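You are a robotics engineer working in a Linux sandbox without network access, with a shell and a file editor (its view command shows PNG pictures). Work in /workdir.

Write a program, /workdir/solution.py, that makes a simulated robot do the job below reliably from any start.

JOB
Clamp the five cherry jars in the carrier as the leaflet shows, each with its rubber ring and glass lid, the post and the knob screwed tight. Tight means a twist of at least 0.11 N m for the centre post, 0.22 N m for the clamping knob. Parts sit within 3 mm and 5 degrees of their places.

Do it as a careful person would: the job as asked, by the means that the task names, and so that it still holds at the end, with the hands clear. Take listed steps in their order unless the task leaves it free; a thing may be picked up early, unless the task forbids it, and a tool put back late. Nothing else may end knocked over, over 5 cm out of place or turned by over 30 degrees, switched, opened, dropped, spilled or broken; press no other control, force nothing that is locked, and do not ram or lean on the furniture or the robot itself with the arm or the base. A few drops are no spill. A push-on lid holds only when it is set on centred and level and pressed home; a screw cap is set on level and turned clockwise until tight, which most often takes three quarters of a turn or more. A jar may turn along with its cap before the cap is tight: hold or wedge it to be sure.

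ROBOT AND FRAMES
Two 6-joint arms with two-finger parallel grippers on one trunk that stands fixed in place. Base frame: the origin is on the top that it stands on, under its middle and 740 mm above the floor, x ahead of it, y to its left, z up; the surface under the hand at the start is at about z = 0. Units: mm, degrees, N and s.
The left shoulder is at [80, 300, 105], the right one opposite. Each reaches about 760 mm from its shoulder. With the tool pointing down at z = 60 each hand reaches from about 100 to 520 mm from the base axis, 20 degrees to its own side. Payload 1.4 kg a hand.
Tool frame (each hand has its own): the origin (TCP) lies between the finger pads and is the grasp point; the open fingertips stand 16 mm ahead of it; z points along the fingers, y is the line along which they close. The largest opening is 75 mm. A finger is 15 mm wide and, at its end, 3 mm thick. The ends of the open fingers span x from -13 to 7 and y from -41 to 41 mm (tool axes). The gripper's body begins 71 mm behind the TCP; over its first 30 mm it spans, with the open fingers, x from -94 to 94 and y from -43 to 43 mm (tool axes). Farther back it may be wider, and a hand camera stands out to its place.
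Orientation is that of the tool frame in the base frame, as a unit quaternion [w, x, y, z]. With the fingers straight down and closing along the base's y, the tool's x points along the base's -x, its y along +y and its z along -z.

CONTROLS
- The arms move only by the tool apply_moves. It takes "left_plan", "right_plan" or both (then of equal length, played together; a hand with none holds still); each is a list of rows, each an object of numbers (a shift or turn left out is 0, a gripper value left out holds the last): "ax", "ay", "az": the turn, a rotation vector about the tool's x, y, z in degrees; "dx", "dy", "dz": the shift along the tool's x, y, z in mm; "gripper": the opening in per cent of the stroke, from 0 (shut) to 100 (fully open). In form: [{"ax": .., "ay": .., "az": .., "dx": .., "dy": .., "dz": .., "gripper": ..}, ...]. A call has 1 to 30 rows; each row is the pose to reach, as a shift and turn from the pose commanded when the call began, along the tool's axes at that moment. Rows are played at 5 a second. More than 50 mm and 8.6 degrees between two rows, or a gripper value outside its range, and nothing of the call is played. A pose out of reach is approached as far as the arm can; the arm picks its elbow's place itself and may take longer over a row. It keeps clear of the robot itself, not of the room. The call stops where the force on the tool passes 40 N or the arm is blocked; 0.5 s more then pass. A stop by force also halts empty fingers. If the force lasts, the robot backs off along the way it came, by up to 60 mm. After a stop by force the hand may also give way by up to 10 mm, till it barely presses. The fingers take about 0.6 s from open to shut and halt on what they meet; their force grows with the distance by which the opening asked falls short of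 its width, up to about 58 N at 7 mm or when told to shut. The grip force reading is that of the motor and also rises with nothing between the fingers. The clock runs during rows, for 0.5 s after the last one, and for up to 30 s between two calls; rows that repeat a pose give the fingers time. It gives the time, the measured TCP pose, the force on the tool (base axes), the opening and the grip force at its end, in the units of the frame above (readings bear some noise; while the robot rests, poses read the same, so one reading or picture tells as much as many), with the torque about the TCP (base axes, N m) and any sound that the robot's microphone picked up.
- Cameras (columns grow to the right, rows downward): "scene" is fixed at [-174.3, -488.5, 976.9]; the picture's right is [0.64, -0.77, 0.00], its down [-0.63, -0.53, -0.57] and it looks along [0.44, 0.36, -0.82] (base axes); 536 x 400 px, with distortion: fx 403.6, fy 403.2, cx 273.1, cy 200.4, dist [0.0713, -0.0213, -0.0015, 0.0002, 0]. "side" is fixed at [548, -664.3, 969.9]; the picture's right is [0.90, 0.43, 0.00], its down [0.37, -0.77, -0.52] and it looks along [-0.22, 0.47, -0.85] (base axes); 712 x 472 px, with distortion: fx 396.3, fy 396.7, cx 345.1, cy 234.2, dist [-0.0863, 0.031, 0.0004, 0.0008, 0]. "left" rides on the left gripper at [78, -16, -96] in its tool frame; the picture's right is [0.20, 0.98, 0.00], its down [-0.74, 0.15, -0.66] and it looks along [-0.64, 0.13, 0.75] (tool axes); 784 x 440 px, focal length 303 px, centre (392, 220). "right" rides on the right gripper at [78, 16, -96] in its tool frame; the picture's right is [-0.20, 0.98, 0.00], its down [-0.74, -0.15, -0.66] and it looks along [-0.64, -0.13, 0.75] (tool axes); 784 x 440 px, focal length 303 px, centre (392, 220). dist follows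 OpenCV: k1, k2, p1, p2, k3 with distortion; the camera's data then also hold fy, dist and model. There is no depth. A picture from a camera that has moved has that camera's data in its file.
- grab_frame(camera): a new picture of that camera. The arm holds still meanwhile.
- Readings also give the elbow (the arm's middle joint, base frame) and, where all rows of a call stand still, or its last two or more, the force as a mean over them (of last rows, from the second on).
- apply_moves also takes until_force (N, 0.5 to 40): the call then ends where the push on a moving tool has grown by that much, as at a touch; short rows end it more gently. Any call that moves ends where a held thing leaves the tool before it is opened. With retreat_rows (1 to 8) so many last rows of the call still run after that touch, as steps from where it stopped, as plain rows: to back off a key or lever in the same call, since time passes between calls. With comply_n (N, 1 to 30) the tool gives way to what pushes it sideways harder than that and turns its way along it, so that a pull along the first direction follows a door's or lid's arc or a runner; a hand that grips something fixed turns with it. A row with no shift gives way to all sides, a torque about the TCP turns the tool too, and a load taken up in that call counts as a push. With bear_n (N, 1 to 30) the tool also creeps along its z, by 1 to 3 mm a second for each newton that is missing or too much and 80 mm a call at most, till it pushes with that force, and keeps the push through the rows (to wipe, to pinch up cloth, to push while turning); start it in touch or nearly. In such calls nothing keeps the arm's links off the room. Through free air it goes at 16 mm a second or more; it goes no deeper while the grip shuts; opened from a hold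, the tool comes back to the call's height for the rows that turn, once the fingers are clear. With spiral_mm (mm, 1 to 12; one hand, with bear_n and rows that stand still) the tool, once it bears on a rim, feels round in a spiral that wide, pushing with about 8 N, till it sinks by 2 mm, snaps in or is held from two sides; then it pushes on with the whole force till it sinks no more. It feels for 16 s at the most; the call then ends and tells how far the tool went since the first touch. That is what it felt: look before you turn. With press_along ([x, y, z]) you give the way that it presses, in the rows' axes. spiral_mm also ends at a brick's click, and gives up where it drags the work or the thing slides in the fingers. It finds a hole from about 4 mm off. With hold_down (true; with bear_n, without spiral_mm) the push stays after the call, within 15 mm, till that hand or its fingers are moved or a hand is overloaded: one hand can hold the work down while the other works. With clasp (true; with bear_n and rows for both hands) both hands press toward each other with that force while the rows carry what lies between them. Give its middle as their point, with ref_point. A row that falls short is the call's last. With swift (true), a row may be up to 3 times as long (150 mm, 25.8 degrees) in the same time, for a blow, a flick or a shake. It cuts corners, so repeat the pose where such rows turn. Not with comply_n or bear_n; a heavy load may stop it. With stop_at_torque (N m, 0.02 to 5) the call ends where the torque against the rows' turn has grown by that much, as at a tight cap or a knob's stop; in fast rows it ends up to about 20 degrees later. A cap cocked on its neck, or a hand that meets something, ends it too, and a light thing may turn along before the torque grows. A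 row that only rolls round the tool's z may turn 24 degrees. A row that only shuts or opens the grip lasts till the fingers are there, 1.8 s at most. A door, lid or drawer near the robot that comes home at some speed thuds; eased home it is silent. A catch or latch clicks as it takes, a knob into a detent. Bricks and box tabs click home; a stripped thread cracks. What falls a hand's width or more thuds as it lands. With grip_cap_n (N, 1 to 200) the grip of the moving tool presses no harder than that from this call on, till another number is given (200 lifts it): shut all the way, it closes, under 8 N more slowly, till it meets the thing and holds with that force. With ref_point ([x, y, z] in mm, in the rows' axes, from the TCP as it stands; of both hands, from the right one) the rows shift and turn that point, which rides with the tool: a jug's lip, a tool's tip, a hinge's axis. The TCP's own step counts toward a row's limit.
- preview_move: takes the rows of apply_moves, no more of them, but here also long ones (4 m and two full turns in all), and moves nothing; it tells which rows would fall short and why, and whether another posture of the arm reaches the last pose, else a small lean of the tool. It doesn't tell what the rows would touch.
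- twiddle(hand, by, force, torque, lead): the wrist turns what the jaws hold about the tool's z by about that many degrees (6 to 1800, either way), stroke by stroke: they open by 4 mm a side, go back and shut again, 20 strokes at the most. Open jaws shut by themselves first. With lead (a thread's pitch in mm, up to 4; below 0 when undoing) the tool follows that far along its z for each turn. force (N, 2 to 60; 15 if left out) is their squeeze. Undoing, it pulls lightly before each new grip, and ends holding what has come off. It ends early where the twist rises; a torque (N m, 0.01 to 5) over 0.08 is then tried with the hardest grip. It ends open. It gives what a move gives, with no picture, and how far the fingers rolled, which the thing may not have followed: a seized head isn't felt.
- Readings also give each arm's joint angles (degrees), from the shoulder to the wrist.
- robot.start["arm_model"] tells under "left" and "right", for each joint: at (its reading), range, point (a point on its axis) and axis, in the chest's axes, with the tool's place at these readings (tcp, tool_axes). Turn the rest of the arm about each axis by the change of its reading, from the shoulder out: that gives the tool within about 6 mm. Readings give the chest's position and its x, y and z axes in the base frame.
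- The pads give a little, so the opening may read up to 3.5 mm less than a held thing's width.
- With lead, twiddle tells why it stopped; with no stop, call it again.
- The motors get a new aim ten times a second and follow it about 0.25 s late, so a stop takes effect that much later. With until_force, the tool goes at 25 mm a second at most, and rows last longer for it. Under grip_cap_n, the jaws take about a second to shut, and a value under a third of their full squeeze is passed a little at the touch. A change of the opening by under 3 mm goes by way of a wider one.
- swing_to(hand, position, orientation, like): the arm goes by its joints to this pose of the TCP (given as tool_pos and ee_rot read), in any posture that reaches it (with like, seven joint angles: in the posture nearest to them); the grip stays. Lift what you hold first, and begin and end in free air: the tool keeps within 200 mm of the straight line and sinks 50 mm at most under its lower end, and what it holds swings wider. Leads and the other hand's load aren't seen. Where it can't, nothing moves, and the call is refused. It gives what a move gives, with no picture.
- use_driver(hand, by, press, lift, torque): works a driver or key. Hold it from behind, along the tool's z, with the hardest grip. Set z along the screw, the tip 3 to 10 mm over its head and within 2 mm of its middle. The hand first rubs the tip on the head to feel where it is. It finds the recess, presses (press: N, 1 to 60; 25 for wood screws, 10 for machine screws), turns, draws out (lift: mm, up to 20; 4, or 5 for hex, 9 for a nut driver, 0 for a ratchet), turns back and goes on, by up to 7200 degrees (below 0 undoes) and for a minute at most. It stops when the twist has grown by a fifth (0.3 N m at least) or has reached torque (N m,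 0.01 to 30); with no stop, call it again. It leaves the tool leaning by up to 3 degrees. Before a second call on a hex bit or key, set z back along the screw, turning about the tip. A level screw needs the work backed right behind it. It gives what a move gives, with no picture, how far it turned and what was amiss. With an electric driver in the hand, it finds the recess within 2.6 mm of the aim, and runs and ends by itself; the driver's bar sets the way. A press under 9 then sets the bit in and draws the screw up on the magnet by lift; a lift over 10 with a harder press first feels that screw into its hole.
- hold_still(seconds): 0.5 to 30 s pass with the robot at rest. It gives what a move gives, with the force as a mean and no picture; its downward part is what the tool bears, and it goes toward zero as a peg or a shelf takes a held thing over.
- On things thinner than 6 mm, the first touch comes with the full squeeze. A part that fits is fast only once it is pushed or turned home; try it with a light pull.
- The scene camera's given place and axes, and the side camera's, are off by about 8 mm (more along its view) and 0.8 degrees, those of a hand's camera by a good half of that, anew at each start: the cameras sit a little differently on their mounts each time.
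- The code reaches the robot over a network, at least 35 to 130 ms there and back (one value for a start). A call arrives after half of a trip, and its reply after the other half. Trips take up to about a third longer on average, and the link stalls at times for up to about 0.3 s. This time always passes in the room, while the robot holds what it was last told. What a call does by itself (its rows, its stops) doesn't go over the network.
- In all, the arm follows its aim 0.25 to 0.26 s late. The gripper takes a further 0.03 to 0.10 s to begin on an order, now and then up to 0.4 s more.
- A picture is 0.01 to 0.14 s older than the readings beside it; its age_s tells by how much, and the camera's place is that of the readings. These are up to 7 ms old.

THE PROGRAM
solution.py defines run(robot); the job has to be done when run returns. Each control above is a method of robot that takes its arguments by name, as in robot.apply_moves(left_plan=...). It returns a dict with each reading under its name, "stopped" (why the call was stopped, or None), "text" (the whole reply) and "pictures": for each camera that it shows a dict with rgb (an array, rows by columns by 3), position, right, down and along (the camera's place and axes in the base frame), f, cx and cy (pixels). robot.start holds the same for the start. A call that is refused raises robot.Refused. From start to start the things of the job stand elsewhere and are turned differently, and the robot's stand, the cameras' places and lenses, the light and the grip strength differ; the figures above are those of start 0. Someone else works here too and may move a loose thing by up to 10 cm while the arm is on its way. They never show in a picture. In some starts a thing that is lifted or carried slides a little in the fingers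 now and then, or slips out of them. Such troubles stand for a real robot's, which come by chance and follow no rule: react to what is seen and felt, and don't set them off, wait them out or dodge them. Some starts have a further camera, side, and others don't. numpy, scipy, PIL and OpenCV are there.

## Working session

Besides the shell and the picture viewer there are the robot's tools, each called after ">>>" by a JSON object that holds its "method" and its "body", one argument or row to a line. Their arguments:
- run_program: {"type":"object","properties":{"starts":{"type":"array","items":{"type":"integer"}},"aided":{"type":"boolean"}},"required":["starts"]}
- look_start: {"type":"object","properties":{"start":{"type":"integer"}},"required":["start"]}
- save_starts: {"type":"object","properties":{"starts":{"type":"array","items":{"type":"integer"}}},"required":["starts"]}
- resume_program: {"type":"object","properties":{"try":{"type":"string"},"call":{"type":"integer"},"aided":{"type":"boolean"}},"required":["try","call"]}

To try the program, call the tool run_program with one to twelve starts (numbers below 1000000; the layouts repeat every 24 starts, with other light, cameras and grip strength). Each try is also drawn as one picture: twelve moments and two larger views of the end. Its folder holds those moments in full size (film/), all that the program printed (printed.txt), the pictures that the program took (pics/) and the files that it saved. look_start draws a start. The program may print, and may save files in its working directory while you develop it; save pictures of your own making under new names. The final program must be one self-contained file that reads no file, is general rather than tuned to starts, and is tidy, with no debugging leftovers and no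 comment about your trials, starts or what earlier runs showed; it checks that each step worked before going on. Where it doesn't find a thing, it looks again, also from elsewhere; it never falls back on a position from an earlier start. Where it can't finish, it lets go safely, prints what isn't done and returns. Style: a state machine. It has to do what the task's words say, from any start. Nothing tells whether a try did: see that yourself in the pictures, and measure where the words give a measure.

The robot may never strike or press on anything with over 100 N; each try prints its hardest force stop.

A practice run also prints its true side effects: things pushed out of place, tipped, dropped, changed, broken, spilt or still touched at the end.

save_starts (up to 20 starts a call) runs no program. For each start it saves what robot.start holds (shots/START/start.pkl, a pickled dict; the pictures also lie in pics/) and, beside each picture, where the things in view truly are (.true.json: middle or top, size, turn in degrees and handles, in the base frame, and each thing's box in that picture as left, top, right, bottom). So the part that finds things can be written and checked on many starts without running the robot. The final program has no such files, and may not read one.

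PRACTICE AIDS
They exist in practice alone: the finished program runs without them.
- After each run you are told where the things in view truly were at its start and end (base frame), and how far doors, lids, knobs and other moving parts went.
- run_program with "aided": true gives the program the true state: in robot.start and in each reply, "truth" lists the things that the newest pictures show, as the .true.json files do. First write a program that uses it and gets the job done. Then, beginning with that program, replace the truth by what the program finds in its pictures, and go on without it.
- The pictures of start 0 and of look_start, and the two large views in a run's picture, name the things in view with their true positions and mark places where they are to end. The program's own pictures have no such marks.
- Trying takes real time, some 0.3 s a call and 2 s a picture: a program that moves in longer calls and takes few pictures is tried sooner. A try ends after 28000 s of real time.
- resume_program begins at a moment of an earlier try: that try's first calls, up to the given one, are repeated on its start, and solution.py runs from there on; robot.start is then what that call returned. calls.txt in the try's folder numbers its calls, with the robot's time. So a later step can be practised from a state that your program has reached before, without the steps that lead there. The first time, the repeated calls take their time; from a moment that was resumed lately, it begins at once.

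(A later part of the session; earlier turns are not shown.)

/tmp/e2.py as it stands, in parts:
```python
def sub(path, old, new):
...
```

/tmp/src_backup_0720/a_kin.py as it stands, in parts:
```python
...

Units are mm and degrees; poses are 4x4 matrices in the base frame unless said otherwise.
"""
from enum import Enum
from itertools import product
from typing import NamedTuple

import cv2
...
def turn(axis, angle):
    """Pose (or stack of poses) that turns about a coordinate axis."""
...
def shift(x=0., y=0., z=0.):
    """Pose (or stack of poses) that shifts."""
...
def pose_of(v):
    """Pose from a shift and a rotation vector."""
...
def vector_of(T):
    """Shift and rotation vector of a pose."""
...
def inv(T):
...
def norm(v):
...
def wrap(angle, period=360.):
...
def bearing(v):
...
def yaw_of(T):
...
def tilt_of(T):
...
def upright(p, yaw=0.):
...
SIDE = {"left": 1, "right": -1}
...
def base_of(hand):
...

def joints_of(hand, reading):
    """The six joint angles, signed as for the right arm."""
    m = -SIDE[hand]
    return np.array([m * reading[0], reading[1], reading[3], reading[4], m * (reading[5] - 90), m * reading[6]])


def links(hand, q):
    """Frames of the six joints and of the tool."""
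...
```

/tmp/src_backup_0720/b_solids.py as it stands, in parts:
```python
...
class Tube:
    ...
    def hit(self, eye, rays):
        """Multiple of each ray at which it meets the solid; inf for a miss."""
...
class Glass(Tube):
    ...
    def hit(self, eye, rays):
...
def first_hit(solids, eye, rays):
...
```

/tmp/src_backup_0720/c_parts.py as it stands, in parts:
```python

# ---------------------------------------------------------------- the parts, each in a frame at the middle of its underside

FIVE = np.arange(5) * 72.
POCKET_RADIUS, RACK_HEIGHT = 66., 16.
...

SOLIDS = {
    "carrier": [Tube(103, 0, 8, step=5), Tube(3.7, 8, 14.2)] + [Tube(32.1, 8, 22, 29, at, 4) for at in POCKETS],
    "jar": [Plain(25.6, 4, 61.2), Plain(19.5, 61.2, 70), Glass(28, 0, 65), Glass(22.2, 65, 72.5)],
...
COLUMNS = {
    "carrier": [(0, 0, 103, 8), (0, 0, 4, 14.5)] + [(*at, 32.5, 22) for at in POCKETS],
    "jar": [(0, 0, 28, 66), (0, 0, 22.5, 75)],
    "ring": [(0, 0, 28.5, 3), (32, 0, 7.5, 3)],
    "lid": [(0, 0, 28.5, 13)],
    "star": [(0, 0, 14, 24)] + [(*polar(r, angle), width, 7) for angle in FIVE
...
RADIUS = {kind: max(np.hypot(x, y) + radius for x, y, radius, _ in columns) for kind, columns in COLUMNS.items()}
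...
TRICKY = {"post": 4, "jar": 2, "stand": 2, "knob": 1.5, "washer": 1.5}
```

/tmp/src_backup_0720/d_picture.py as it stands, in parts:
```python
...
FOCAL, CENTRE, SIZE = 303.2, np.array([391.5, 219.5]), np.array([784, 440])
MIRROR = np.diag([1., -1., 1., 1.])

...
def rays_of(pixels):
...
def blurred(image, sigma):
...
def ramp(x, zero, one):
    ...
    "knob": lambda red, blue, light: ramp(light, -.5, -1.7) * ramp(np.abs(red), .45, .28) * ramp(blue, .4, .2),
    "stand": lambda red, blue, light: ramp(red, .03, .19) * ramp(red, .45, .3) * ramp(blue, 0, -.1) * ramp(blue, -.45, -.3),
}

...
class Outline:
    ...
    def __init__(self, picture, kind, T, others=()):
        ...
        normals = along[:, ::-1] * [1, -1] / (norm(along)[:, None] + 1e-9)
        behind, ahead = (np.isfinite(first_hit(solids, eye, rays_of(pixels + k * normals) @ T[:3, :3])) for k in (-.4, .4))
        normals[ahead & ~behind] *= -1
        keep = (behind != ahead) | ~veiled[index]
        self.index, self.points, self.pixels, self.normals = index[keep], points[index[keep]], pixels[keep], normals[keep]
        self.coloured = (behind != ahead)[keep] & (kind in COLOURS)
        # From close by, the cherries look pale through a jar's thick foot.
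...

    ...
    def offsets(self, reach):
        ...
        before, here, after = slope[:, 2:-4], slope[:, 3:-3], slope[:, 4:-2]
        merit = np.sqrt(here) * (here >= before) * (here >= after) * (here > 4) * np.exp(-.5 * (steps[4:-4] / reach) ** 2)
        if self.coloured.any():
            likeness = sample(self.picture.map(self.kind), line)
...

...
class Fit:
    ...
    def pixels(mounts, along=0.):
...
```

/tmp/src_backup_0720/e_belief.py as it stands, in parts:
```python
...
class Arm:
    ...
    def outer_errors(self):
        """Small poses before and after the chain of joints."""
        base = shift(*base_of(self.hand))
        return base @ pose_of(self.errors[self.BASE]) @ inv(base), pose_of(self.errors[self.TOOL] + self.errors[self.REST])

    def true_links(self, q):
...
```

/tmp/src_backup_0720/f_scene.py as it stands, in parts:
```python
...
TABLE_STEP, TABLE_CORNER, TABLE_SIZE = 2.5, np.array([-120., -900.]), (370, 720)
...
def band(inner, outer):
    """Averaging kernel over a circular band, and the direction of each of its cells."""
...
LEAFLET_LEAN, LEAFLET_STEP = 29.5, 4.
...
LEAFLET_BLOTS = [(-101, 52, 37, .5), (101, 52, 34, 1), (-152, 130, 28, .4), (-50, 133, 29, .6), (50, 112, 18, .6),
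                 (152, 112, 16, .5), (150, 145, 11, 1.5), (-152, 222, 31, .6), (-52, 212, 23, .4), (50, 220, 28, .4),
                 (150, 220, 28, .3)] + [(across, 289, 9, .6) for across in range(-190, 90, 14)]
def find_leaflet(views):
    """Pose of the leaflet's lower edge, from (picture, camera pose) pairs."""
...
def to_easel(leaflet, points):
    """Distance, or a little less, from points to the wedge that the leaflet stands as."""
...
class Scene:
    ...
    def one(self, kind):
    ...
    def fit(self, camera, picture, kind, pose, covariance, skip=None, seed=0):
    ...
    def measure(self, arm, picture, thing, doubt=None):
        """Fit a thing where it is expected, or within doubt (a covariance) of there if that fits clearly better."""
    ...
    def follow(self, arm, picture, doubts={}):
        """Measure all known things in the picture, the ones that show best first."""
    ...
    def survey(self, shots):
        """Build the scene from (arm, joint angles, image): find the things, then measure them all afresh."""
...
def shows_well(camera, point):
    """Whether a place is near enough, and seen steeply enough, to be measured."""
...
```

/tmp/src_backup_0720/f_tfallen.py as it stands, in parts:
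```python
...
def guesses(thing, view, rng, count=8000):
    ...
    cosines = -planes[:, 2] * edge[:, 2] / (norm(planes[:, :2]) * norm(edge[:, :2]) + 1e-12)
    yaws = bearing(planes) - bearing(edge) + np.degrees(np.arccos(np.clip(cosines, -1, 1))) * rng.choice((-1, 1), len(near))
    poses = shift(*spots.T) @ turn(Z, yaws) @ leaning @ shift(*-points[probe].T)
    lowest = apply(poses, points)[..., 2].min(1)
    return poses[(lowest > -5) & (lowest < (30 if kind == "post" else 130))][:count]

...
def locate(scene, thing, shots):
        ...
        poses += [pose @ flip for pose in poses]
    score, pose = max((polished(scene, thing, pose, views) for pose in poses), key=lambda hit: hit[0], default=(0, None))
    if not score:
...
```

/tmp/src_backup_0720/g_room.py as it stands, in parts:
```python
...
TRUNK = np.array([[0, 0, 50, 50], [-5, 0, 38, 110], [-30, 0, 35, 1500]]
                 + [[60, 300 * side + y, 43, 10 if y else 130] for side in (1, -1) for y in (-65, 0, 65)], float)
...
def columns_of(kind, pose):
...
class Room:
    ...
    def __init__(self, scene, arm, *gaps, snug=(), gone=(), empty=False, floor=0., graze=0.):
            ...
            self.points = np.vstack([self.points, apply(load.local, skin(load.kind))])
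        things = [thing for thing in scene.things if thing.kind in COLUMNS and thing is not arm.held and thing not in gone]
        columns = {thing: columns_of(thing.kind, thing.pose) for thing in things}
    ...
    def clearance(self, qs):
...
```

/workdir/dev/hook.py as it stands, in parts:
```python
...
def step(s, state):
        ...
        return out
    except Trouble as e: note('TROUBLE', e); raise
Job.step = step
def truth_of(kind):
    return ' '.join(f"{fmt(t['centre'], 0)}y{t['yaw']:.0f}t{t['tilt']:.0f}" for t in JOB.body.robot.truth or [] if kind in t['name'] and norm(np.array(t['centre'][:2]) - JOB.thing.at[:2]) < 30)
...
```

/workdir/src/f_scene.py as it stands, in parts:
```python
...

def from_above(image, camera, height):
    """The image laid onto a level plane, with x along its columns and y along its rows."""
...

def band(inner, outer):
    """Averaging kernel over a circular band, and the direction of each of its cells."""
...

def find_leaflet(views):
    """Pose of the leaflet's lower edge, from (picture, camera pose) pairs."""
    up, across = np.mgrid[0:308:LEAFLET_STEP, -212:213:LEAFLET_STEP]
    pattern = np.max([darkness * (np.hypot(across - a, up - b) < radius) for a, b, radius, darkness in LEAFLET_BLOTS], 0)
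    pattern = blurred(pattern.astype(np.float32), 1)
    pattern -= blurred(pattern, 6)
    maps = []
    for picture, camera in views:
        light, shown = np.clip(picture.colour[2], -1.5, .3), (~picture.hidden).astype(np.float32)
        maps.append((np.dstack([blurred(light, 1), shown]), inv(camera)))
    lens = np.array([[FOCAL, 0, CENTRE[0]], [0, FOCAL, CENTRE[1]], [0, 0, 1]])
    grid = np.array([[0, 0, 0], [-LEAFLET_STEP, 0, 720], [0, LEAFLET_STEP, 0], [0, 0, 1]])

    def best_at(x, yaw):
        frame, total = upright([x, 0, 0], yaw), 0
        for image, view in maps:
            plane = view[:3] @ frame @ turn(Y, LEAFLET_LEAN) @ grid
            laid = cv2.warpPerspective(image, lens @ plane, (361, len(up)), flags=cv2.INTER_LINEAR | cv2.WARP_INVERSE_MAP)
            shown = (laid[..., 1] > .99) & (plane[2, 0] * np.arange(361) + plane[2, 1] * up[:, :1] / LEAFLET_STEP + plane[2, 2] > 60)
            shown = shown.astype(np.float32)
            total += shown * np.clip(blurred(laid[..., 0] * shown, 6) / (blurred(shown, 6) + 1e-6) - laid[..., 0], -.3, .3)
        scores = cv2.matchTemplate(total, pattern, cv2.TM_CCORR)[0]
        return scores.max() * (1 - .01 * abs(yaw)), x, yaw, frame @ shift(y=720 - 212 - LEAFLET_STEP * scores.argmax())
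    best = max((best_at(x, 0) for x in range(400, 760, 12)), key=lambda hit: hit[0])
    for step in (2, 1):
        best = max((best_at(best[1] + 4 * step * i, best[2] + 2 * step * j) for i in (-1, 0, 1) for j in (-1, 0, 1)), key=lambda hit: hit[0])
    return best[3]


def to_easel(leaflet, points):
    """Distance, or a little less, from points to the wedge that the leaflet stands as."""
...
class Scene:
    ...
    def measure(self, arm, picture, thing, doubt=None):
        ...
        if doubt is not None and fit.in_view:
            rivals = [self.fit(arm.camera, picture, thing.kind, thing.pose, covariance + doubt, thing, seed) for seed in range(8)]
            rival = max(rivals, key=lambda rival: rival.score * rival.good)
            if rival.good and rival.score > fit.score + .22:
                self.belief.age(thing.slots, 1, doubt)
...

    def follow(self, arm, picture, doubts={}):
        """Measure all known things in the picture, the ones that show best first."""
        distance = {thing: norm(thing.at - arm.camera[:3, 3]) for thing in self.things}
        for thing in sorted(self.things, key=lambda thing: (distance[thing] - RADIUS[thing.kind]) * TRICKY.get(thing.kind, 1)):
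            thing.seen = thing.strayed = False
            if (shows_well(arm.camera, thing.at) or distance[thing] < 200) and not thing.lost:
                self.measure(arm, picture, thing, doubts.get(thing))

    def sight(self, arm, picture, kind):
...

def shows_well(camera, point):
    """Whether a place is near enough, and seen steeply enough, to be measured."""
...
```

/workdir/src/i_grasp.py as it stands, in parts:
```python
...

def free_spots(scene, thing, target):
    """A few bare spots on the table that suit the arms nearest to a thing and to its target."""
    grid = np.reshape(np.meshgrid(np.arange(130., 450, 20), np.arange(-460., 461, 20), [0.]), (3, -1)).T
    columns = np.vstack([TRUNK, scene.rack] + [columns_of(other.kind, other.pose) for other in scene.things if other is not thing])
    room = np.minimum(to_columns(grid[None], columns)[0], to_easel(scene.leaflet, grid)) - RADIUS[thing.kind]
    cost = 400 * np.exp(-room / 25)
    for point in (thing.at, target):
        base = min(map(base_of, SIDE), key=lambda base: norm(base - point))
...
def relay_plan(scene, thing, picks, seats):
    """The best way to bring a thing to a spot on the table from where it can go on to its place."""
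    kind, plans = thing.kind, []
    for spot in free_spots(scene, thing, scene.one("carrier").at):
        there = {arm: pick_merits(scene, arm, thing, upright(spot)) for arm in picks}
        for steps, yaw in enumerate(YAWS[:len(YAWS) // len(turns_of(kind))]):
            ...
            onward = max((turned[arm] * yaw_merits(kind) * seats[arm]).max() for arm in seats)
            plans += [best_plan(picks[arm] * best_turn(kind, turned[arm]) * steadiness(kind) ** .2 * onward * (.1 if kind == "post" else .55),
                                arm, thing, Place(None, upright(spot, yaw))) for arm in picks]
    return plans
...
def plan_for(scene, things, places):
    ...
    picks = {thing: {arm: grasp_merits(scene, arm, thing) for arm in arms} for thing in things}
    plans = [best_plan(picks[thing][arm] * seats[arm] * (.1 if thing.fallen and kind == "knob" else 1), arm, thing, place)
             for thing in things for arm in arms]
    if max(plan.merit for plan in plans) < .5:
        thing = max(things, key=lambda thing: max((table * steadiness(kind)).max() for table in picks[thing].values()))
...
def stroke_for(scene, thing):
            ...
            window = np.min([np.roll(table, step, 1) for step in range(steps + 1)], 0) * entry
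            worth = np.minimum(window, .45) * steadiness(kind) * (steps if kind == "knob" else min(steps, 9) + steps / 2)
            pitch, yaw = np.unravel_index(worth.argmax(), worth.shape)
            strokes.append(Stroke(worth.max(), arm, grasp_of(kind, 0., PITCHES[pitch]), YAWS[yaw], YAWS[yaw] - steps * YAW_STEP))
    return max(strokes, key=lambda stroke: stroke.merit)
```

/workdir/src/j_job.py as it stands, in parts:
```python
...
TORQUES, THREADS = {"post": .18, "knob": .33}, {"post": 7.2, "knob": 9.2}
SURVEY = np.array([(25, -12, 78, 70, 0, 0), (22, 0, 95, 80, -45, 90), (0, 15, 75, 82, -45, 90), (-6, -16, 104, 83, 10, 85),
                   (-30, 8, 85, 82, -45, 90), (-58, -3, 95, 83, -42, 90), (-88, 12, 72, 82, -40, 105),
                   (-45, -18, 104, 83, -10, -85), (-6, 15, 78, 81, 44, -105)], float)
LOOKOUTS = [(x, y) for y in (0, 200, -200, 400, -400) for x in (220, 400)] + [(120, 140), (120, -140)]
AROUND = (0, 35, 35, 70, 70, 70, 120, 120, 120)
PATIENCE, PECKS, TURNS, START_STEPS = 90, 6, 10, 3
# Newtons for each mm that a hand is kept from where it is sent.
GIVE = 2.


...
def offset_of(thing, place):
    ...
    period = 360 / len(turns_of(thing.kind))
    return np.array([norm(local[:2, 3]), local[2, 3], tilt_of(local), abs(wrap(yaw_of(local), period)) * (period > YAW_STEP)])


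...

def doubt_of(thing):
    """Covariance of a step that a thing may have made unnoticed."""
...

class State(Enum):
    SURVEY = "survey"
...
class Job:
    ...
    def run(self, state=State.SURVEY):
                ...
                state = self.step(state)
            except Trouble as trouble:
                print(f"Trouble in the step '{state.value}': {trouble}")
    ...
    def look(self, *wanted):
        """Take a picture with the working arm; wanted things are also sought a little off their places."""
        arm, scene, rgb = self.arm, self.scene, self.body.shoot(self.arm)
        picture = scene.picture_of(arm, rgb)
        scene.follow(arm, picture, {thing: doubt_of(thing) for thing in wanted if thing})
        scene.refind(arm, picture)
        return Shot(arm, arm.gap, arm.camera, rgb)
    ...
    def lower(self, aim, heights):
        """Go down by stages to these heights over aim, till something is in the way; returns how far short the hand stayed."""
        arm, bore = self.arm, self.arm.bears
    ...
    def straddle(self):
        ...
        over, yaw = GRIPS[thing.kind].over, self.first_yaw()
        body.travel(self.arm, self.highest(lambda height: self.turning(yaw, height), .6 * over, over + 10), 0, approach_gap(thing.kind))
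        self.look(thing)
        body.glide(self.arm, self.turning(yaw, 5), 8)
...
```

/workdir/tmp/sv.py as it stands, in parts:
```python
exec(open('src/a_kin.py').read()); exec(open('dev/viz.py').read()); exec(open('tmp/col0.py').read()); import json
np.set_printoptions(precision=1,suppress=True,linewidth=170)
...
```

```bash
cd /workdir; cat > /tmp/ed4.py <<'EOF'
exec(open('/tmp/e2.py').read())
sub('a_kin.py', '''def joints_of(hand, reading):
    """The six joint angles, signed as for the right arm."""
    m = -SIDE[hand]
    return np.array([m * reading[0], reading[1], reading[3], reading[4], m * (reading[5] - 90), m * reading[6]])


''', '')
sub('a_kin.py', '''Units are mm and degrees; poses are 4x4 matrices in the base frame unless said otherwise.
''', '''The hand cameras find the parts by fitting the outlines of simple solids. One Kalman filter holds the parts' poses
together with the arms' own errors, so that each picture corrects both. Grasps and ways are chosen for clearance.
Job, at the end of the file, is the state machine that takes the leaflet's steps in their order.

Units are mm and degrees; poses are 4x4 matrices in the base frame unless said otherwise.
''')
sub('c_parts.py', '''the parts, each in a frame at the middle of its underside

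FIVE''', '''the parts

FIVE''')
sub('c_parts.py', '''SOLIDS = {
''', '''# Each kind's frame is at the middle of its underside.
SOLIDS = {
''')
sub('d_picture.py', '''    "stand": lambda red, blue, light: ramp(red, .03, .19) * ramp(red, .45, .3) * ramp(blue, 0, -.1) * ramp(blue, -.45, -.3),
''', '''    "stand": lambda red, blue, light: (ramp(red, .03, .19) * ramp(red, .45, .3)
                                       * ramp(blue, 0, -.1) * ramp(blue, -.45, -.3)),
''')
sub('d_picture.py', '''        behind, ahead = (np.isfinite(first_hit(solids, eye, rays_of(pixels + k * normals) @ T[:3, :3])) for k in (-.4, .4))
''', '''        behind, ahead = (np.isfinite(first_hit(solids, eye, rays_of(pixels + k * normals) @ T[:3, :3]))
                         for k in (-.4, .4))
''')
sub('d_picture.py', '''        self.index, self.points, self.pixels, self.normals = index[keep], points[index[keep]], pixels[keep], normals[keep]
''', '''        self.points, self.pixels, self.normals = points[index[keep]], pixels[keep], normals[keep]
''')
sub('d_picture.py', '''        merit = np.sqrt(here) * (here >= before) * (here >= after) * (here > 4) * np.exp(-.5 * (steps[4:-4] / reach) ** 2)
''', '''        peak = (here >= before) & (here >= after) & (here > 4)
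        merit = np.sqrt(here) * peak * np.exp(-.5 * (steps[4:-4] / reach) ** 2)
''')
sub('e_belief.py', '''        base = shift(*base_of(self.hand))
        return base @ pose_of(self.errors[self.BASE]) @ inv(base), pose_of(self.errors[self.TOOL] + self.errors[self.REST])
''', '''        base, errors = shift(*base_of(self.hand)), self.errors
        return base @ pose_of(errors[self.BASE]) @ inv(base), pose_of(errors[self.TOOL] + errors[self.REST])
''')
s=open('/workdir/src/f_scene.py').read()
a=s.index('def from_above('); b=s.index('def band(')
s=s[:a]+'''def laid_flat(image, plane, size):
    """The image laid onto a grid, and the depth of each cell; plane takes (column, row, 1) into the camera's frame."""
    laid = cv2.warpPerspective(image, LENS @ plane, size, flags=cv2.INTER_LINEAR | cv2.WARP_INVERSE_MAP)
    return laid, plane[2, 0] * np.arange(size[0]) + plane[2, 1] * np.arange(size[1])[:, None] + plane[2, 2]


def from_above(image, camera, height):
    """The image laid onto a level plane, with x along its columns and y along its rows."""
    grid = np.array([[TABLE_STEP, 0, TABLE_CORNER[0]], [0, TABLE_STEP, TABLE_CORNER[1]], [0, 0, height], [0, 0, 1]])
    laid, depth = laid_flat(image, inv(camera)[:3] @ grid, TABLE_SIZE)
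    return laid * ((depth > 40) & (depth < 640))


'''+s[b:]
a=s.index('def find_leaflet('); b=s.index('def to_easel(')
s=s[:a]+'''def find_leaflet(views):
    """Pose of the leaflet's lower edge, from (picture, camera pose) pairs."""
    up, across = np.mgrid[0:308:LEAFLET_STEP, -212:213:LEAFLET_STEP]
    blots = [darkness * (np.hypot(across - a, up - b) < radius) for a, b, radius, darkness in LEAFLET_BLOTS]
    pattern = blurred(np.max(blots, 0).astype(np.float32), 1)
    pattern -= blurred(pattern, 6)
    maps = []
    for picture, camera in views:
        light, shown = np.clip(picture.colour[2], -1.5, .3), (~picture.hidden).astype(np.float32)
        maps.append((np.dstack([blurred(light, 1), shown]), inv(camera)))
    grid = np.array([[0, 0, 0], [-LEAFLET_STEP, 0, 720], [0, LEAFLET_STEP, 0], [0, 0, 1]])

    def best_at(x, yaw):
        frame, total = upright([x, 0, 0], yaw), 0
        for image, view in maps:
            laid, depth = laid_flat(image, view[:3] @ frame @ turn(Y, LEAFLET_LEAN) @ grid, (361, len(up)))
            light, shown = laid[..., 0], ((laid[..., 1] > .99) & (depth > 60)).astype(np.float32)
            total += shown * np.clip(blurred(light * shown, 6) / (blurred(shown, 6) + 1e-6) - light, -.3, .3)
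        scores = cv2.matchTemplate(total, pattern, cv2.TM_CCORR)[0]
        return scores.max() * (1 - .01 * abs(yaw)), x, yaw, frame @ shift(y=720 - 212 - LEAFLET_STEP * scores.argmax())

    _, x, yaw, pose = max((best_at(x, 0) for x in range(400, 760, 12)), key=itemgetter(0))
    for step in (2, 1):
        nearby = [best_at(x + 4 * step * i, yaw + 2 * step * j) for i, j in product((-1, 0, 1), repeat=2)]
        _, x, yaw, pose = max(nearby, key=itemgetter(0))
    return pose


'''+s[b:]
open('/workdir/src/f_scene.py','w').write(s)
sub('a_kin.py','from itertools import product\n','from itertools import product\nfrom operator import itemgetter\n')
sub('d_picture.py','''MIRROR = np''','''LENS = np.array([[FOCAL, 0, CENTRE[0]], [0, FOCAL, CENTRE[1]], [0, 0, 1]])
MIRROR = np''')
sub('f_scene.py', '''            rivals = [self.fit(arm.camera, picture, thing.kind, thing.pose, covariance + doubt, thing, seed) for seed in range(8)]
''', '''            rivals = [self.fit(arm.camera, picture, thing.kind, thing.pose, covariance + doubt, thing, seed)
                      for seed in range(8)]
''')
sub('f_scene.py', '''    def follow(self, arm, picture, doubts={}):
        """Measure all known things in the picture, the ones that show best first."""
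        distance = {thing: norm(thing.at - arm.camera[:3, 3]) for thing in self.things}
        for thing in sorted(self.things, key=lambda thing: (distance[thing] - RADIUS[thing.kind]) * TRICKY.get(thing.kind, 1)):
            thing.seen = thing.strayed = False
            if (shows_well(arm.camera, thing.at) or distance[thing] < 200) and not thing.lost:
                self.measure(arm, picture, thing, doubts.get(thing))
''', '''    def follow(self, arm, picture, wanted=()):
        """Measure all known things, those that show best first; wanted ones are also sought a little off their places."""
        distance = {thing: norm(thing.at - arm.camera[:3, 3]) for thing in self.things}
        rank = {thing: (distance[thing] - RADIUS[thing.kind]) * TRICKY.get(thing.kind, 1) for thing in self.things}
        for thing in sorted(self.things, key=rank.get):
            thing.seen = thing.strayed = False
            if (shows_well(arm.camera, thing.at) or distance[thing] < 200) and not thing.lost:
                self.measure(arm, picture, thing, doubt_of(thing) if thing in wanted else None)
'''.replace('those that show best first; wanted ones are also sought a little off their places','those that show best first; wanted ones are also sought off their places'))
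sub('j_job.py', '''        scene.follow(arm, picture, {thing: doubt_of(thing) for thing in wanted if thing})
''', '''        scene.follow(arm, picture, wanted)
''')
sub('j_job.py', '''        """Take a picture with the working arm; wanted things are also sought a little off their places."""''', '''        """Take a picture with the working arm, and learn from it."""''')
s=open('/workdir/src/j_job.py').read()
a=s.index('def doubt_of('); b=s.index('class State(')
doubt=s[a:b]; open('/workdir/src/j_job.py','w').write(s[:a]+s[b:])
sub('f_scene.py','def shows_well(',doubt+'def shows_well(')
sub('f_tfallen.py', '''    yaws = bearing(planes) - bearing(edge) + np.degrees(np.arccos(np.clip(cosines, -1, 1))) * rng.choice((-1, 1), len(near))
    poses = shift(*spots.T) @ turn(Z, yaws) @ leaning @ shift(*-points[probe].T)
''', '''    aside = np.degrees(np.arccos(np.clip(cosines, -1, 1))) * rng.choice((-1, 1), len(near))
    poses = shift(*spots.T) @ turn(Z, bearing(planes) - bearing(edge) + aside) @ leaning @ shift(*-points[probe].T)
''')
sub('f_tfallen.py', 'key=lambda hit: hit[0], default', 'key=itemgetter(0), default')
sub('g_room.py', '''thing for thing in scene.things if thing.kind in COLUMNS and thing is not arm.held and thing not in gone]''', '''thing for thing in scene.things if thing is not arm.held and thing not in gone]''')
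sub('i_grasp.py', '''    columns = np.vstack([TRUNK, scene.rack] + [columns_of(other.kind, other.pose) for other in scene.things if other is not thing])
''', '''    others = [columns_of(other.kind, other.pose) for other in scene.things if other is not thing]
    columns = np.vstack([TRUNK, scene.rack, *others])
''')
sub('i_grasp.py', '''def free_spots(scene, thing, target):
    """A few bare spots on the table that suit the arms nearest to a thing and to its target."""''', '''def free_spots(scene, thing):
    """A few bare spots on the table that suit the arms nearest to a thing and to the carrier."""''')
sub('i_grasp.py', 'for point in (thing.at, target):', 'for point in (thing.at, scene.one("carrier").at):')
s=open('/workdir/src/i_grasp.py').read(); s=s.replace('free_spots(scene, thing, scene.one("carrier").at)','free_spots(scene, thing)'); open('/workdir/src/i_grasp.py','w').write(s)
sub('i_grasp.py', '''    kind, plans = thing.kind, []
    for spot''', '''    kind, plans = thing.kind, []
    liking = steadiness(kind) ** .2 * (.1 if kind == "post" else .55)
    for spot''')
sub('i_grasp.py', '''best_turn(kind, turned[arm]) * steadiness(kind) ** .2 * onward * (.1 if kind == "post" else .55),
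''', '''best_turn(kind, turned[arm]) * liking * onward,
''')
sub('i_grasp.py', '''    plans = [best_plan(picks[thing][arm] * seats[arm] * (.1 if thing.fallen and kind == "knob" else 1), arm, thing, place)
             for thing in things for arm in arms]
''', '''    liking = .1 if kind == "knob" and things[0].fallen else 1
    plans = [best_plan(picks[thing][arm] * seats[arm] * liking, arm, thing, place) for thing in things for arm in arms]
''')
sub('i_grasp.py', '''            worth = np.minimum(window, .45) * steadiness(kind) * (steps if kind == "knob" else min(steps, 9) + steps / 2)
            pitch, yaw = np.unravel_index(worth.argmax(), worth.shape)
            strokes.append(Stroke(worth.max(), arm, grasp_of(kind, 0., PITCHES[pitch]), YAWS[yaw], YAWS[yaw] - steps * YAW_STEP))
''', '''            length = steps if kind == "knob" else min(steps, 9) + steps / 2
            worth = np.minimum(window, .45) * steadiness(kind) * length
            row, column = np.unravel_index(worth.argmax(), worth.shape)
            grasp, first = grasp_of(kind, 0., PITCHES[row]), YAWS[column]
            strokes.append(Stroke(worth.max(), arm, grasp, first, first - steps * YAW_STEP))
''')
sub('j_job.py', '''SURVEY = np.array([(25, -12, 78, 70, 0, 0), (22, 0, 95, 80, -45, 90), (0, 15, 75, 82, -45, 90), (-6, -16, 104, 83, 10, 85),
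                   (-30, 8, 85, 82, -45, 90), (-58, -3, 95, 83, -42, 90), (-88, 12, 72, 82, -40, 105),
                   (-45, -18, 104, 83, -10, -85), (-6, 15, 78, 81, 44, -105)], float)
''', '''# Postures of the right arm whose pictures together cover its half of the table.
SURVEY = np.array([(25, -12, 78, 70, 0, 0), (22, 0, 95, 80, -45, 90), (0, 15, 75, 82, -45, 90),
                   (-6, -16, 104, 83, 10, 85), (-30, 8, 85, 82, -45, 90), (-58, -3, 95, 83, -42, 90),
                   (-88, 12, 72, 82, -40, 105), (-45, -18, 104, 83, -10, -85), (-6, 15, 78, 81, 44, -105)], float)
# A missing thing is sought at these distances round its last place, then from over these spots.
''')
sub('j_job.py', '''LOOKOUTS = [(x, y) for y in (0, 200, -200, 400, -400) for x in (220, 400)] + [(120, 140), (120, -140)]
AROUND = (0, 35, 35, 70, 70, 70, 120, 120, 120)
PATIENCE, PECKS, TURNS, START_STEPS = 90, 6, 10, 3
''', '''AROUND = (0, 35, 35, 70, 70, 70, 120, 120, 120)
LOOKOUTS = [(x, y) for y in (0, 200, -200, 400, -400) for x in (220, 400)] + [(120, 140), (120, -140)]
# At most so many states without progress, tries to seat a part, and turns of a thread; yaw steps that start a thread.
PATIENCE, PECKS, TURNS, START_STEPS = 90, 6, 10, 3
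''')
sub('j_job.py', '''    return np.array([norm(local[:2, 3]), local[2, 3], tilt_of(local), abs(wrap(yaw_of(local), period)) * (period > YAW_STEP)])
''', '''    turned = abs(wrap(yaw_of(local), period)) if period > YAW_STEP else 0
    return np.array([norm(local[:2, 3]), local[2, 3], tilt_of(local), turned])
''')
sub('j_job.py', '''"""Go down by stages to these heights over aim, till something is in the way; returns how far short the hand stayed."""''', '''"""Go down by stages to these heights over aim, till something is in the way; tell how far short it ended."""''')
sub('j_job.py', '''        body.travel(self.arm, self.highest(lambda height: self.turning(yaw, height), .6 * over, over + 10), 0, approach_gap(thing.kind))
''', '''        posture = self.highest(lambda height: self.turning(yaw, height), .6 * over, over + 10)
        body.travel(self.arm, posture, gap=approach_gap(thing.kind))
''')
sub('j_job.py', 'except Trouble as trouble:', 'except (Trouble, ValueError) as trouble:')
EOF
python /tmp/ed4.py; python - <<'EOF'
s=open('/workdir/dev/hook.py').read()
s=s.replace("    except Trouble as e: note('TROUBLE', e); raise\n","    except Trouble as e: note('TROUBLE', e); raise\n    except Exception: note('TROUBLE EXC', traceback.format_exc()); raise\n")
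open('/workdir/dev/hook.py','w').write(s)
EOF
python dev/build.py dev/hook.py; awk 'length>120 {print FILENAME":"FNR": "$0}' src/*.py | cut -c5-; cat dev/load.py; ls shots | head -30; cat tmp/l1.py | head -30
```

```text
2523 lines
import os; os.environ['OMP_NUM_THREADS']='1'; os.environ['OPENBLAS_NUM_THREADS']='1'
import json,pickle,time,glob,sys
for _f in sorted(glob.glob('src/[ab]_*.py'))+sorted(glob.glob('src/[c-z]_*.py'))+['dev/viz.py','dev/hook.py']: exec(compile(open('/workdir/'+_f).read(),_f,'exec'))
np.set_printoptions(precision=2,suppress=True,linewidth=170)
def draw(im,ol,scale=1,col=None):
    for (x,y),s in zip(ol.pixels,ol.coloured): cv2.circle(im,(int(round((x+.5)*scale-.5)),int(round((y+.5)*scale-.5))),0 if scale<2.5 else 1,col or((0,255,255) if s else (255,0,255)),-1)
def crop(rgb,ols,t='',S=380):
    p=np.vstack([o.pixels for o in ols]); c=(p.min(0)+p.max(0))/2; w=max((p.max(0)-p.min(0)).max()*1.25,50); k=S/w
    im=cv2.warpAffine(rgb,np.array([[k,0,S/2-k*c[0]],[0,k,S/2-k*c[1]]]),(S,S),flags=cv2.INTER_CUBIC)
    for o in ols:
        for q,s in zip(o.pixels,o.coloured): cv2.circle(im,tuple(np.round((q-c)*k+S/2).astype(int).tolist()),1 if k>2 else 0,(0,255,255) if s else (255,0,255),-1)
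    return lab(im,t)
def cam_of(p):
    T=shift(*p['position']); T[:3,:3]=Rotation.from_matrix(np.array([p['right'],p['down'],p['along']]).T).as_matrix(); return T
def truth_things(tr):
    out=[]
    for t in tr:
        k=t['name'].split()[1]; p=np.array(list(t['centre'][:2])+[t['foot_top_z'][0]],float); y=t['yaw']
        if k=='ring': p[:2]-=polar(4.5,y)
        if k in('carrier','star'): y+=90
        out.append((k,upright(p,y)))
    return out
def adj(T):
    A=np.zeros((6,6)); R=T[:3,:3]; A[:3,:3]=A[3:,3:]=R; A[:3,3:]=np.radians(np.cross(T[:3,3],R.T).T); return A
def unpack(s):
    if isinstance(s,dict): s=s['rgb']
    return s if s.ndim==3 else cv2.imdecode(s,1)
0
1
10
1003
11
12
123456
13
14
15
16
17
18
19
2
20
2020
21
22
23
24
3
30005
31337
4
400006
4242
49
5
555555
import pickle,sys,glob
for run in sys.argv[1:]:
    log=pickle.load(open(f'runs/{run}/log.pkl','rb')); seen=set()
    for n,k,kw,out in log:
        if 'out of reach' in out.get('text',''):
            h='left' if 'left hand out' in out['text'] else 'right'
            key=tuple(round(x/5) for x in out[h+'_joint angles'])
            if key in seen: continue
            seen.add(key)
            print(run[-2:],n,h,out[h+'_tool_pos'],out[h+'_joint angles'],out[h+'_elbow'],[l for l in out['text'].split('\n') if 'out of reach' in l][0][55:330])
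```

```bash
cd /workdir; ls runs/027_start107/pics | head -5; cat > tmp/t3.py <<'EOF'
exec(open('dev/load.py').read())
import builtins
def note(*a): pass
def dump(*a): pass
from PIL import Image
class Replay:
    Refused=KeyError
    def __init__(s,run):
        s.log=pickle.load(open(f'runs/{run}/log.pkl','rb')); s.n=0; s.run=run; s.start=s.log[0][3]; s.kw=None
    def __getattr__(s,k):
        def g(**kw):
            n,kk,kw0,out=s.log[s.n]; s.n+=1; assert k==kk,(n,k,kk); out=dict(out)
            if k=='grab_frame':
                f=glob.glob(f'runs/{s.run}/pics/{n:03d}_{kw["camera"]}.png')[0]; out['pictures']={kw['camera']:dict(rgb=np.array(Image.open(f).convert('RGB')))}
            return out
        return g
run=sys.argv[1]
job=Job(Replay(run)); job.survey()
old=undump(sorted(glob.glob(f'runs/{run}/ck*'))[0])[0]
print(vector_of(job.scene.leaflet),vector_of(old.scene.leaflet))
for a,b in zip(job.scene.things,old.scene.things): print(a.kind,b.kind,a.at-b.at)
EOF
timeout 300 python tmp/t3.py 027_start107 2>&1 | tail -25
```

```text
000_left.json
000_left.png
000_right.json
000_right.png
000_scene.json
Traceback (most recent call last):
  File "/workdir/tmp/t3.py", line 18, in <module>
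    job=Job(Replay(run)); job.survey()
                          ~~~~~~~~~~^^
  File "src/j_job.py", line 163, in survey
    shots.append((arm, arm.q, body.shoot(arm)))
                              ~~~~~~~~~~^^^^^
  File "src/h_body.py", line 120, in shoot
    return self.robot.grab_frame(camera=arm.hand)["pictures"][arm.hand]["rgb"]
           ~~~~~~~~~~~~~~~~~~~~~^^^^^^^^^^^^^^^^^
  File "/workdir/tmp/t3.py", line 14, in g
    f=glob.glob(f'runs/{s.run}/pics/{n:03d}_{kw["camera"]}.png')[0]; out['pictures']={kw['camera']:dict(rgb=np.array(Image.open(f).convert('RGB')))}
      ~~~~~~~~~~~~~~~~~~~~~~~~~~~~~~~~~~~~~~~~~~~~~~~~~~~~~~~~~~^^^
IndexError: list index out of range
```

```bash
cd /workdir && ls && cat tmp/t3.py && ls runs | tail -20 && ls runs/027_start107 | head -20 && ls runs/027_start107/pics | head -20
```

```text
dev
pics
runs
shots
solution.py
src
start0
tmp
exec(open('dev/load.py').read())
import builtins
def note(*a): pass
def dump(*a): pass
from PIL import Image
class Replay:
    Refused=KeyError
    def __init__(s,run):
        s.log=pickle.load(open(f'runs/{run}/log.pkl','rb')); s.n=0; s.run=run; s.start=s.log[0][3]; s.kw=None
    def __getattr__(s,k):
        def g(**kw):
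            n,kk,kw0,out=s.log[s.n]; s.n+=1; assert k==kk,(n,k,kk); out=dict(out)
            if k=='grab_frame':
                f=glob.glob(f'runs/{s.run}/pics/{n:03d}_{kw["camera"]}.png')[0]; out['pictures']={kw['camera']:dict(rgb=np.array(Image.open(f).convert('RGB')))}
            return out
        return g
run=sys.argv[1]
job=Job(Replay(run)); job.survey()
old=undump(sorted(glob.glob(f'runs/{run}/ck*'))[0])[0]
print(vector_of(job.scene.leaflet),vector_of(old.scene.leaflet))
for a,b in zip(job.scene.things,old.scene.things): print(a.kind,b.kind,a.at-b.at)
026_start81
026_start82
026_start85
026_start87
026_start88
027_start101
027_start107
027_start108
027_start110
027_start113
027_start114
027_start115
027_start116
027_start117
027_start118
027_start119
027_start96
028_start113
029_start113
030_start113
calls.txt
ck0044_approach.pkl
ck0044_choose.pkl
ck0046_approach.pkl
ck0046_choose.pkl
ck0050_grasp.pkl
ck0057_carry.pkl
ck0064_seat.pkl
ck0067_release.pkl
ck0069_check.pkl
ck0070_choose.pkl
ck0070_straddle.pkl
ck0076_tighten.pkl
ck0136_approach.pkl
ck0136_choose.pkl
ck0140_grasp.pkl
ck0149_carry.pkl
ck0155_seat.pkl
ck0163_release.pkl
ck0165_check.pkl
000_left.json
000_left.png
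000_right.json
000_right.png
000_scene.json
000_scene.png
000_side.json
000_side.png
008_left.json
008_left.png
010_left.json
010_left.png
013_left.json
013_left.png
015_left.json
015_left.png
018_left.json
018_left.png
020_left.json
020_left.png
```

```bash
cd /workdir && wc -l src/*.py && cat dev/build.py && cat dev/hook.py && cat dev/x3.py
```

```text
   167 src/a_kin.py
    94 src/b_solids.py
    43 src/c_parts.py
   298 src/d_picture.py
   178 src/e_belief.py
   333 src/f_scene.py
   148 src/f_tfallen.py
   211 src/g_room.py
   120 src/h_body.py
   313 src/i_grasp.py
   502 src/j_job.py
  2407 total
import sys,glob
parts=sorted(glob.glob('/workdir/src/*.py'))
parts.insert(2,'/workdir/dev/dims.py') if not glob.glob('/workdir/src/c_*.py') else None
parts+=['/workdir/'+a for a in sys.argv[1:]]
s=''.join(open(p).read().rstrip('\n')+'\n' for p in parts)
compile(s,'solution.py','exec'); open('/workdir/solution.py','w').write(s); print(len(s.splitlines()),'lines')


# ================= DEV HOOKS =================
import pickle, time, os, io, traceback, gzip
np.set_printoptions(precision=1, suppress=True, linewidth=170)
class _P(pickle.Pickler):
    def persistent_id(s, o):
        if isinstance(o, type) and o.__name__ in ('Scene','Belief','Arm','Thing','Body','Job','Plan','Place','Grip','State','Stroke','Shot') : return o.__name__
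        if isinstance(o, Counted): return 'ROBOT'
class _U(pickle.Unpickler):
    def persistent_load(s, n): return globals().get(n)
def dump(o, f):
    with open(f, 'wb') as h: _P(h).dump(o)
def undump(f): return _U(open(f, 'rb')).load()
Thing.placed = Thing.strayed = Thing.fallen = False; Job.twisted = []; Job.shots = []; Thing.tumbles = 0; Arm.bears = 0.; Arm.barred = np.zeros((0, 6))
JOB = None; VERBOSE = 1
def fmt(v, d=1): return '[' + ' '.join(f'{x:.{d}f}' for x in np.ravel(v)) + ']'
def rel():
    j = JOB
    if j is None or j.arm is None or j.thing is None or j.thing not in j.scene.things: return ''
    if j.statename in ('approach', 'grasp') and j.arm.held is None: return 'hand' + fmt(difference(j.arm.pose, j.taking()))
    if j.statename in ('straddle', 'tighten', 'twist'):
        if j.stroke is None: return ''
        c = j.thing.parent; d = inv(upright(j.thing.at)) @ j.arm.pose @ inv(j.stroke.grasp)
        return f'hand{fmt(d[:3, 3])} yaw {yaw_of(d):.0f} z {j.thing.local[2, 3]:.1f} carrier{fmt([*c.at[:2], yaw_of(c.pose)])}'
    if j.place is None or j.statename == 'search': return ''
    T = inv(j.place.pose) @ j.thing.pose
    return 'rel' + fmt(T[:3, 3]) + f' tilt {tilt_of(T):.1f} yaw {yaw_of(T):.0f}'
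class Counted:
    def __init__(s, r, n=0): s.r = r; s.n = n; s.start = r.start; s.Refused = r.Refused; s.last = r.start; s.log = []; s.truth = r.start.get('truth'); s.kw = None
    def __getattr__(s, k):
        f = getattr(s.r, k)
        def g(**kw):
            out = f(**kw); s.n += 1
            if k != 'grab_frame': s.last = out; s.kw = kw
            s.truth = out.get('truth') or s.truth
            s.log.append((s.n, k, kw, {a: b for a, b in out.items() if a != 'pictures'}))
            return out
        return g
def _wrap_epoch(name):
    f = getattr(Thing, name)
    def g(s, *a, **k):
        s.epoch = getattr(s, 'epoch', 0) + 1; s.uid = getattr(s, 'uid', None) or time.time_ns()
        return f(s, *a, **k)
    setattr(Thing, name, g)
_wrap_epoch('put'); _wrap_epoch('loosen')
def note(*a):
    with open('trace.txt', 'a') as f: print(*a, file=f)
_take = Body.take
def take(s, r):
    out = _take(s, r)
    if JOB is not None and JOB.arm is not None and getattr(s.robot, 'kw', None):
        h = JOB.arm.hand; kw = s.robot.kw; s.robot.kw = None
        more = ' | '.join(l for l in r['text'].split('\n') if not l.startswith(('left_', 'right_', 'chest', 'time', 'stopped', 'left joints', 'right joints', 'truth')))
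        note(' ', s.robot.n, f"{len(kw.get(h + '_plan', []))}r", rel(), 'F' + fmt(r[h + '_force'], 0), f"Tz {r[h + '_ft_torque'][2]:.2f} gap {r[h + '_finger_gap']:.1f}/{r[h + '_gripper_force']:.0f}",
             *[k for k in kw if k not in (h + '_plan', 'grip_cap_n')], ('STOP ' + r['stopped'][:110]) if r['stopped'] else '', more[:200])
    return out
Body.take = take
_picture_of = Scene.picture_of
def picture_of(s, arm, shot):
    if JOB is not None and s.leaflet is not None:
        small = cv2.imencode('.png', shot, [cv2.IMWRITE_PNG_COMPRESSION, 1])[1]
        dump((s, arm.hand, small, JOB.statename + ' ' + (JOB.thing.kind if JOB.thing else '')), f'look{JOB.body.robot.n:04d}.pkl')
    return _picture_of(s, arm, shot)
Scene.picture_of = picture_of
_look = Job.look
def look(s, *a, **k):
    out = _look(s, *a, **k)
    t = s.thing
    note(' ', s.body.robot.n, 'LOOK', 'seen' if t is not None and t.seen else 'UNSEEN', *['STRAYED-' + u.kind for u in s.scene.things if u.strayed], rel(), ''.join(u.kind[0].upper() if u.placed else u.kind[0] for u in s.scene.things if u.seen), 'inhand' + fmt(vector_of(t.local @ s.grasp_pose)) if t is not None and t is s.arm.held else '')
    return out
Job.look = look
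_step = Job.step
STOP = lambda job, state: job.body.robot.n > getattr(job, 'n0', 0) + 1250
def step(s, state):
    global JOB
    JOB = s; s.statename = state.value; n = s.body.robot.n
    if state.value != 'survey':
        dump((s, n, state.value), f'ck{n:04d}_{state.value}.pkl')
        if STOP(s, state): note('STOPPED AT', n, state.value); return None
    t = s.thing
    more = ''
    if state.value in ('tighten', 'twist'): more = f"{s.arm.hand} pitch {np.degrees(np.arccos(-s.stroke.grasp[2, 2])):.0f} {s.stroke.first:.0f}..{s.stroke.last:.0f}"
    if state.value == 'approach':
        g = s.grasp_pose; more = f"{s.arm.hand} at {fmt(t.at, 0)} pitch {np.degrees(np.arccos(-g[2, 2])):.0f} -> {'TUMBLE' if s.place is None else ('SPOT' if s.place.holder is None else '') + fmt(s.place.pose[:3, 3], 0)}{' FALLEN tilt %.0f' % tilt_of(t.pose) if t.fallen else ''}"
    note(n, state.value.upper(), t.kind if t and state.value != 'choose' else '', more, f"t={s.body.reply['time']:.0f} cpu={time.process_time():.0f}")
    try:
        out = _step(s, state)
        if state.value == 'check' and s.place.holder is not None: note('OFFSET', t.seen, fmt(offset_of(t, s.place)), truth_of(t.kind if t.kind != 'jar' else 'cherry'))
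        if state.value == 'twist': note('OFFSET twist', round(yaw_of(s.twisted[-1].local)), round(yaw_of(s.twisted[-1].pose)), truth_of('ring'))
        return out
    except Trouble as e: note('TROUBLE', e); raise
    except Exception: note('TROUBLE EXC', traceback.format_exc()); raise
Job.step = step
def truth_of(kind):
    return ' '.join(f"{fmt(t['centre'], 0)}y{t['yaw']:.0f}t{t['tilt']:.0f}" for t in JOB.body.robot.truth or [] if kind in t['name'] and norm(np.array(t['centre'][:2]) - JOB.thing.at[:2]) < 30)
def launch(robot, ck=None, state=None, prepare=None):
    if ck is None: job, state = Job(Counted(robot)), State.SURVEY
    else:
        job, n, name = undump('/workdir/runs/' + ck); job.body.robot = Counted(robot, n); job.body.take(robot.start); state = State(state or name)
    job.n0 = job.body.robot.n
    if prepare: prepare(job)
    try: job.run(state)
    except Exception: note(traceback.format_exc()); print(traceback.format_exc()[-600:])
    finally: pickle.dump(job.body.robot.log, open('log.pkl', 'wb'))
_print = print; _count = [0]
def print(*a, **k):
    if 'file' in k or __name__ == '__main__': return _print(*a, **k)
    _count[0] += 1
    if _count[0] < 8 or 'Not done' in str(a[0]): _print(*a, **k)
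def run(robot): launch(robot)
_locate0 = locate
def locate(scene, thing, shots):
    ok = _locate0(scene, thing, shots)
    note('LOCATE', thing.kind, len(shots), ok, fmt(thing.at, 0), f'tilt {tilt_of(thing.pose):.0f}', 'fallen' if thing.fallen else 'flat')
    return ok
# dev only: let go of parts on purpose to practise the recovery
GROUPS = [dict(post=1, ring=.6, jar=.1, knob=1), dict(lid=.7, star=1, ring=.2, washer=1), dict(post=.7, washer=1, knob=1, star=.6, lid=.15)]
RNG = CHANCES = None
_play = Body.play
def play(s, arm, qs, gap=None):
    t = arm.held
    if t is not None and JOB.statename == 'carry' and gap is None:
        if not hasattr(t, 'fate'):
            t.fate = RNG.choice(3, p=[.6, .3, .1]) if RNG.random() < CHANCES.get(t.kind, 0) else -1
        t.fate -= 1
        if t.fate == -1:
            k = int(RNG.integers(min(len(qs), 26) // 3, min(len(qs), 26)))
            poses = forward(arm.hand, qs[:k + 4])
            rows = [dict(zip(ROW_KEYS, map(float, step))) for step in vector_of(inv(forward(arm.hand, arm.q)) @ poses)]
            rows = rows + rows[-1:] * (k + 4 - len(rows))
            for row in rows[k:]: row['gripper'] = min(100, (GRIPS[t.kind].width + 8) / .75)
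            note('FORCED DROP', t.kind, fmt((arm.true_pose(qs[min(k + 1, len(qs) - 1)]) @ t.local)[:3, 3], 0))
            s.take(s.robot.apply_moves(**{arm.hand + '_plan': rows}))
            raise Trouble('dropped')
    return _play(s, arm, qs, gap)
Body.play = play
STOP = lambda job, state: job.body.robot.n > getattr(job, 'n0', 0) + 1400
def run(robot):
    global RNG, CHANCES
    seed = int(robot.start['pictures']['left']['rgb'].astype(int).sum())
    RNG = np.random.default_rng(seed); CHANCES = GROUPS[seed % 3]; note('GROUP', CHANCES)
    launch(robot)
```

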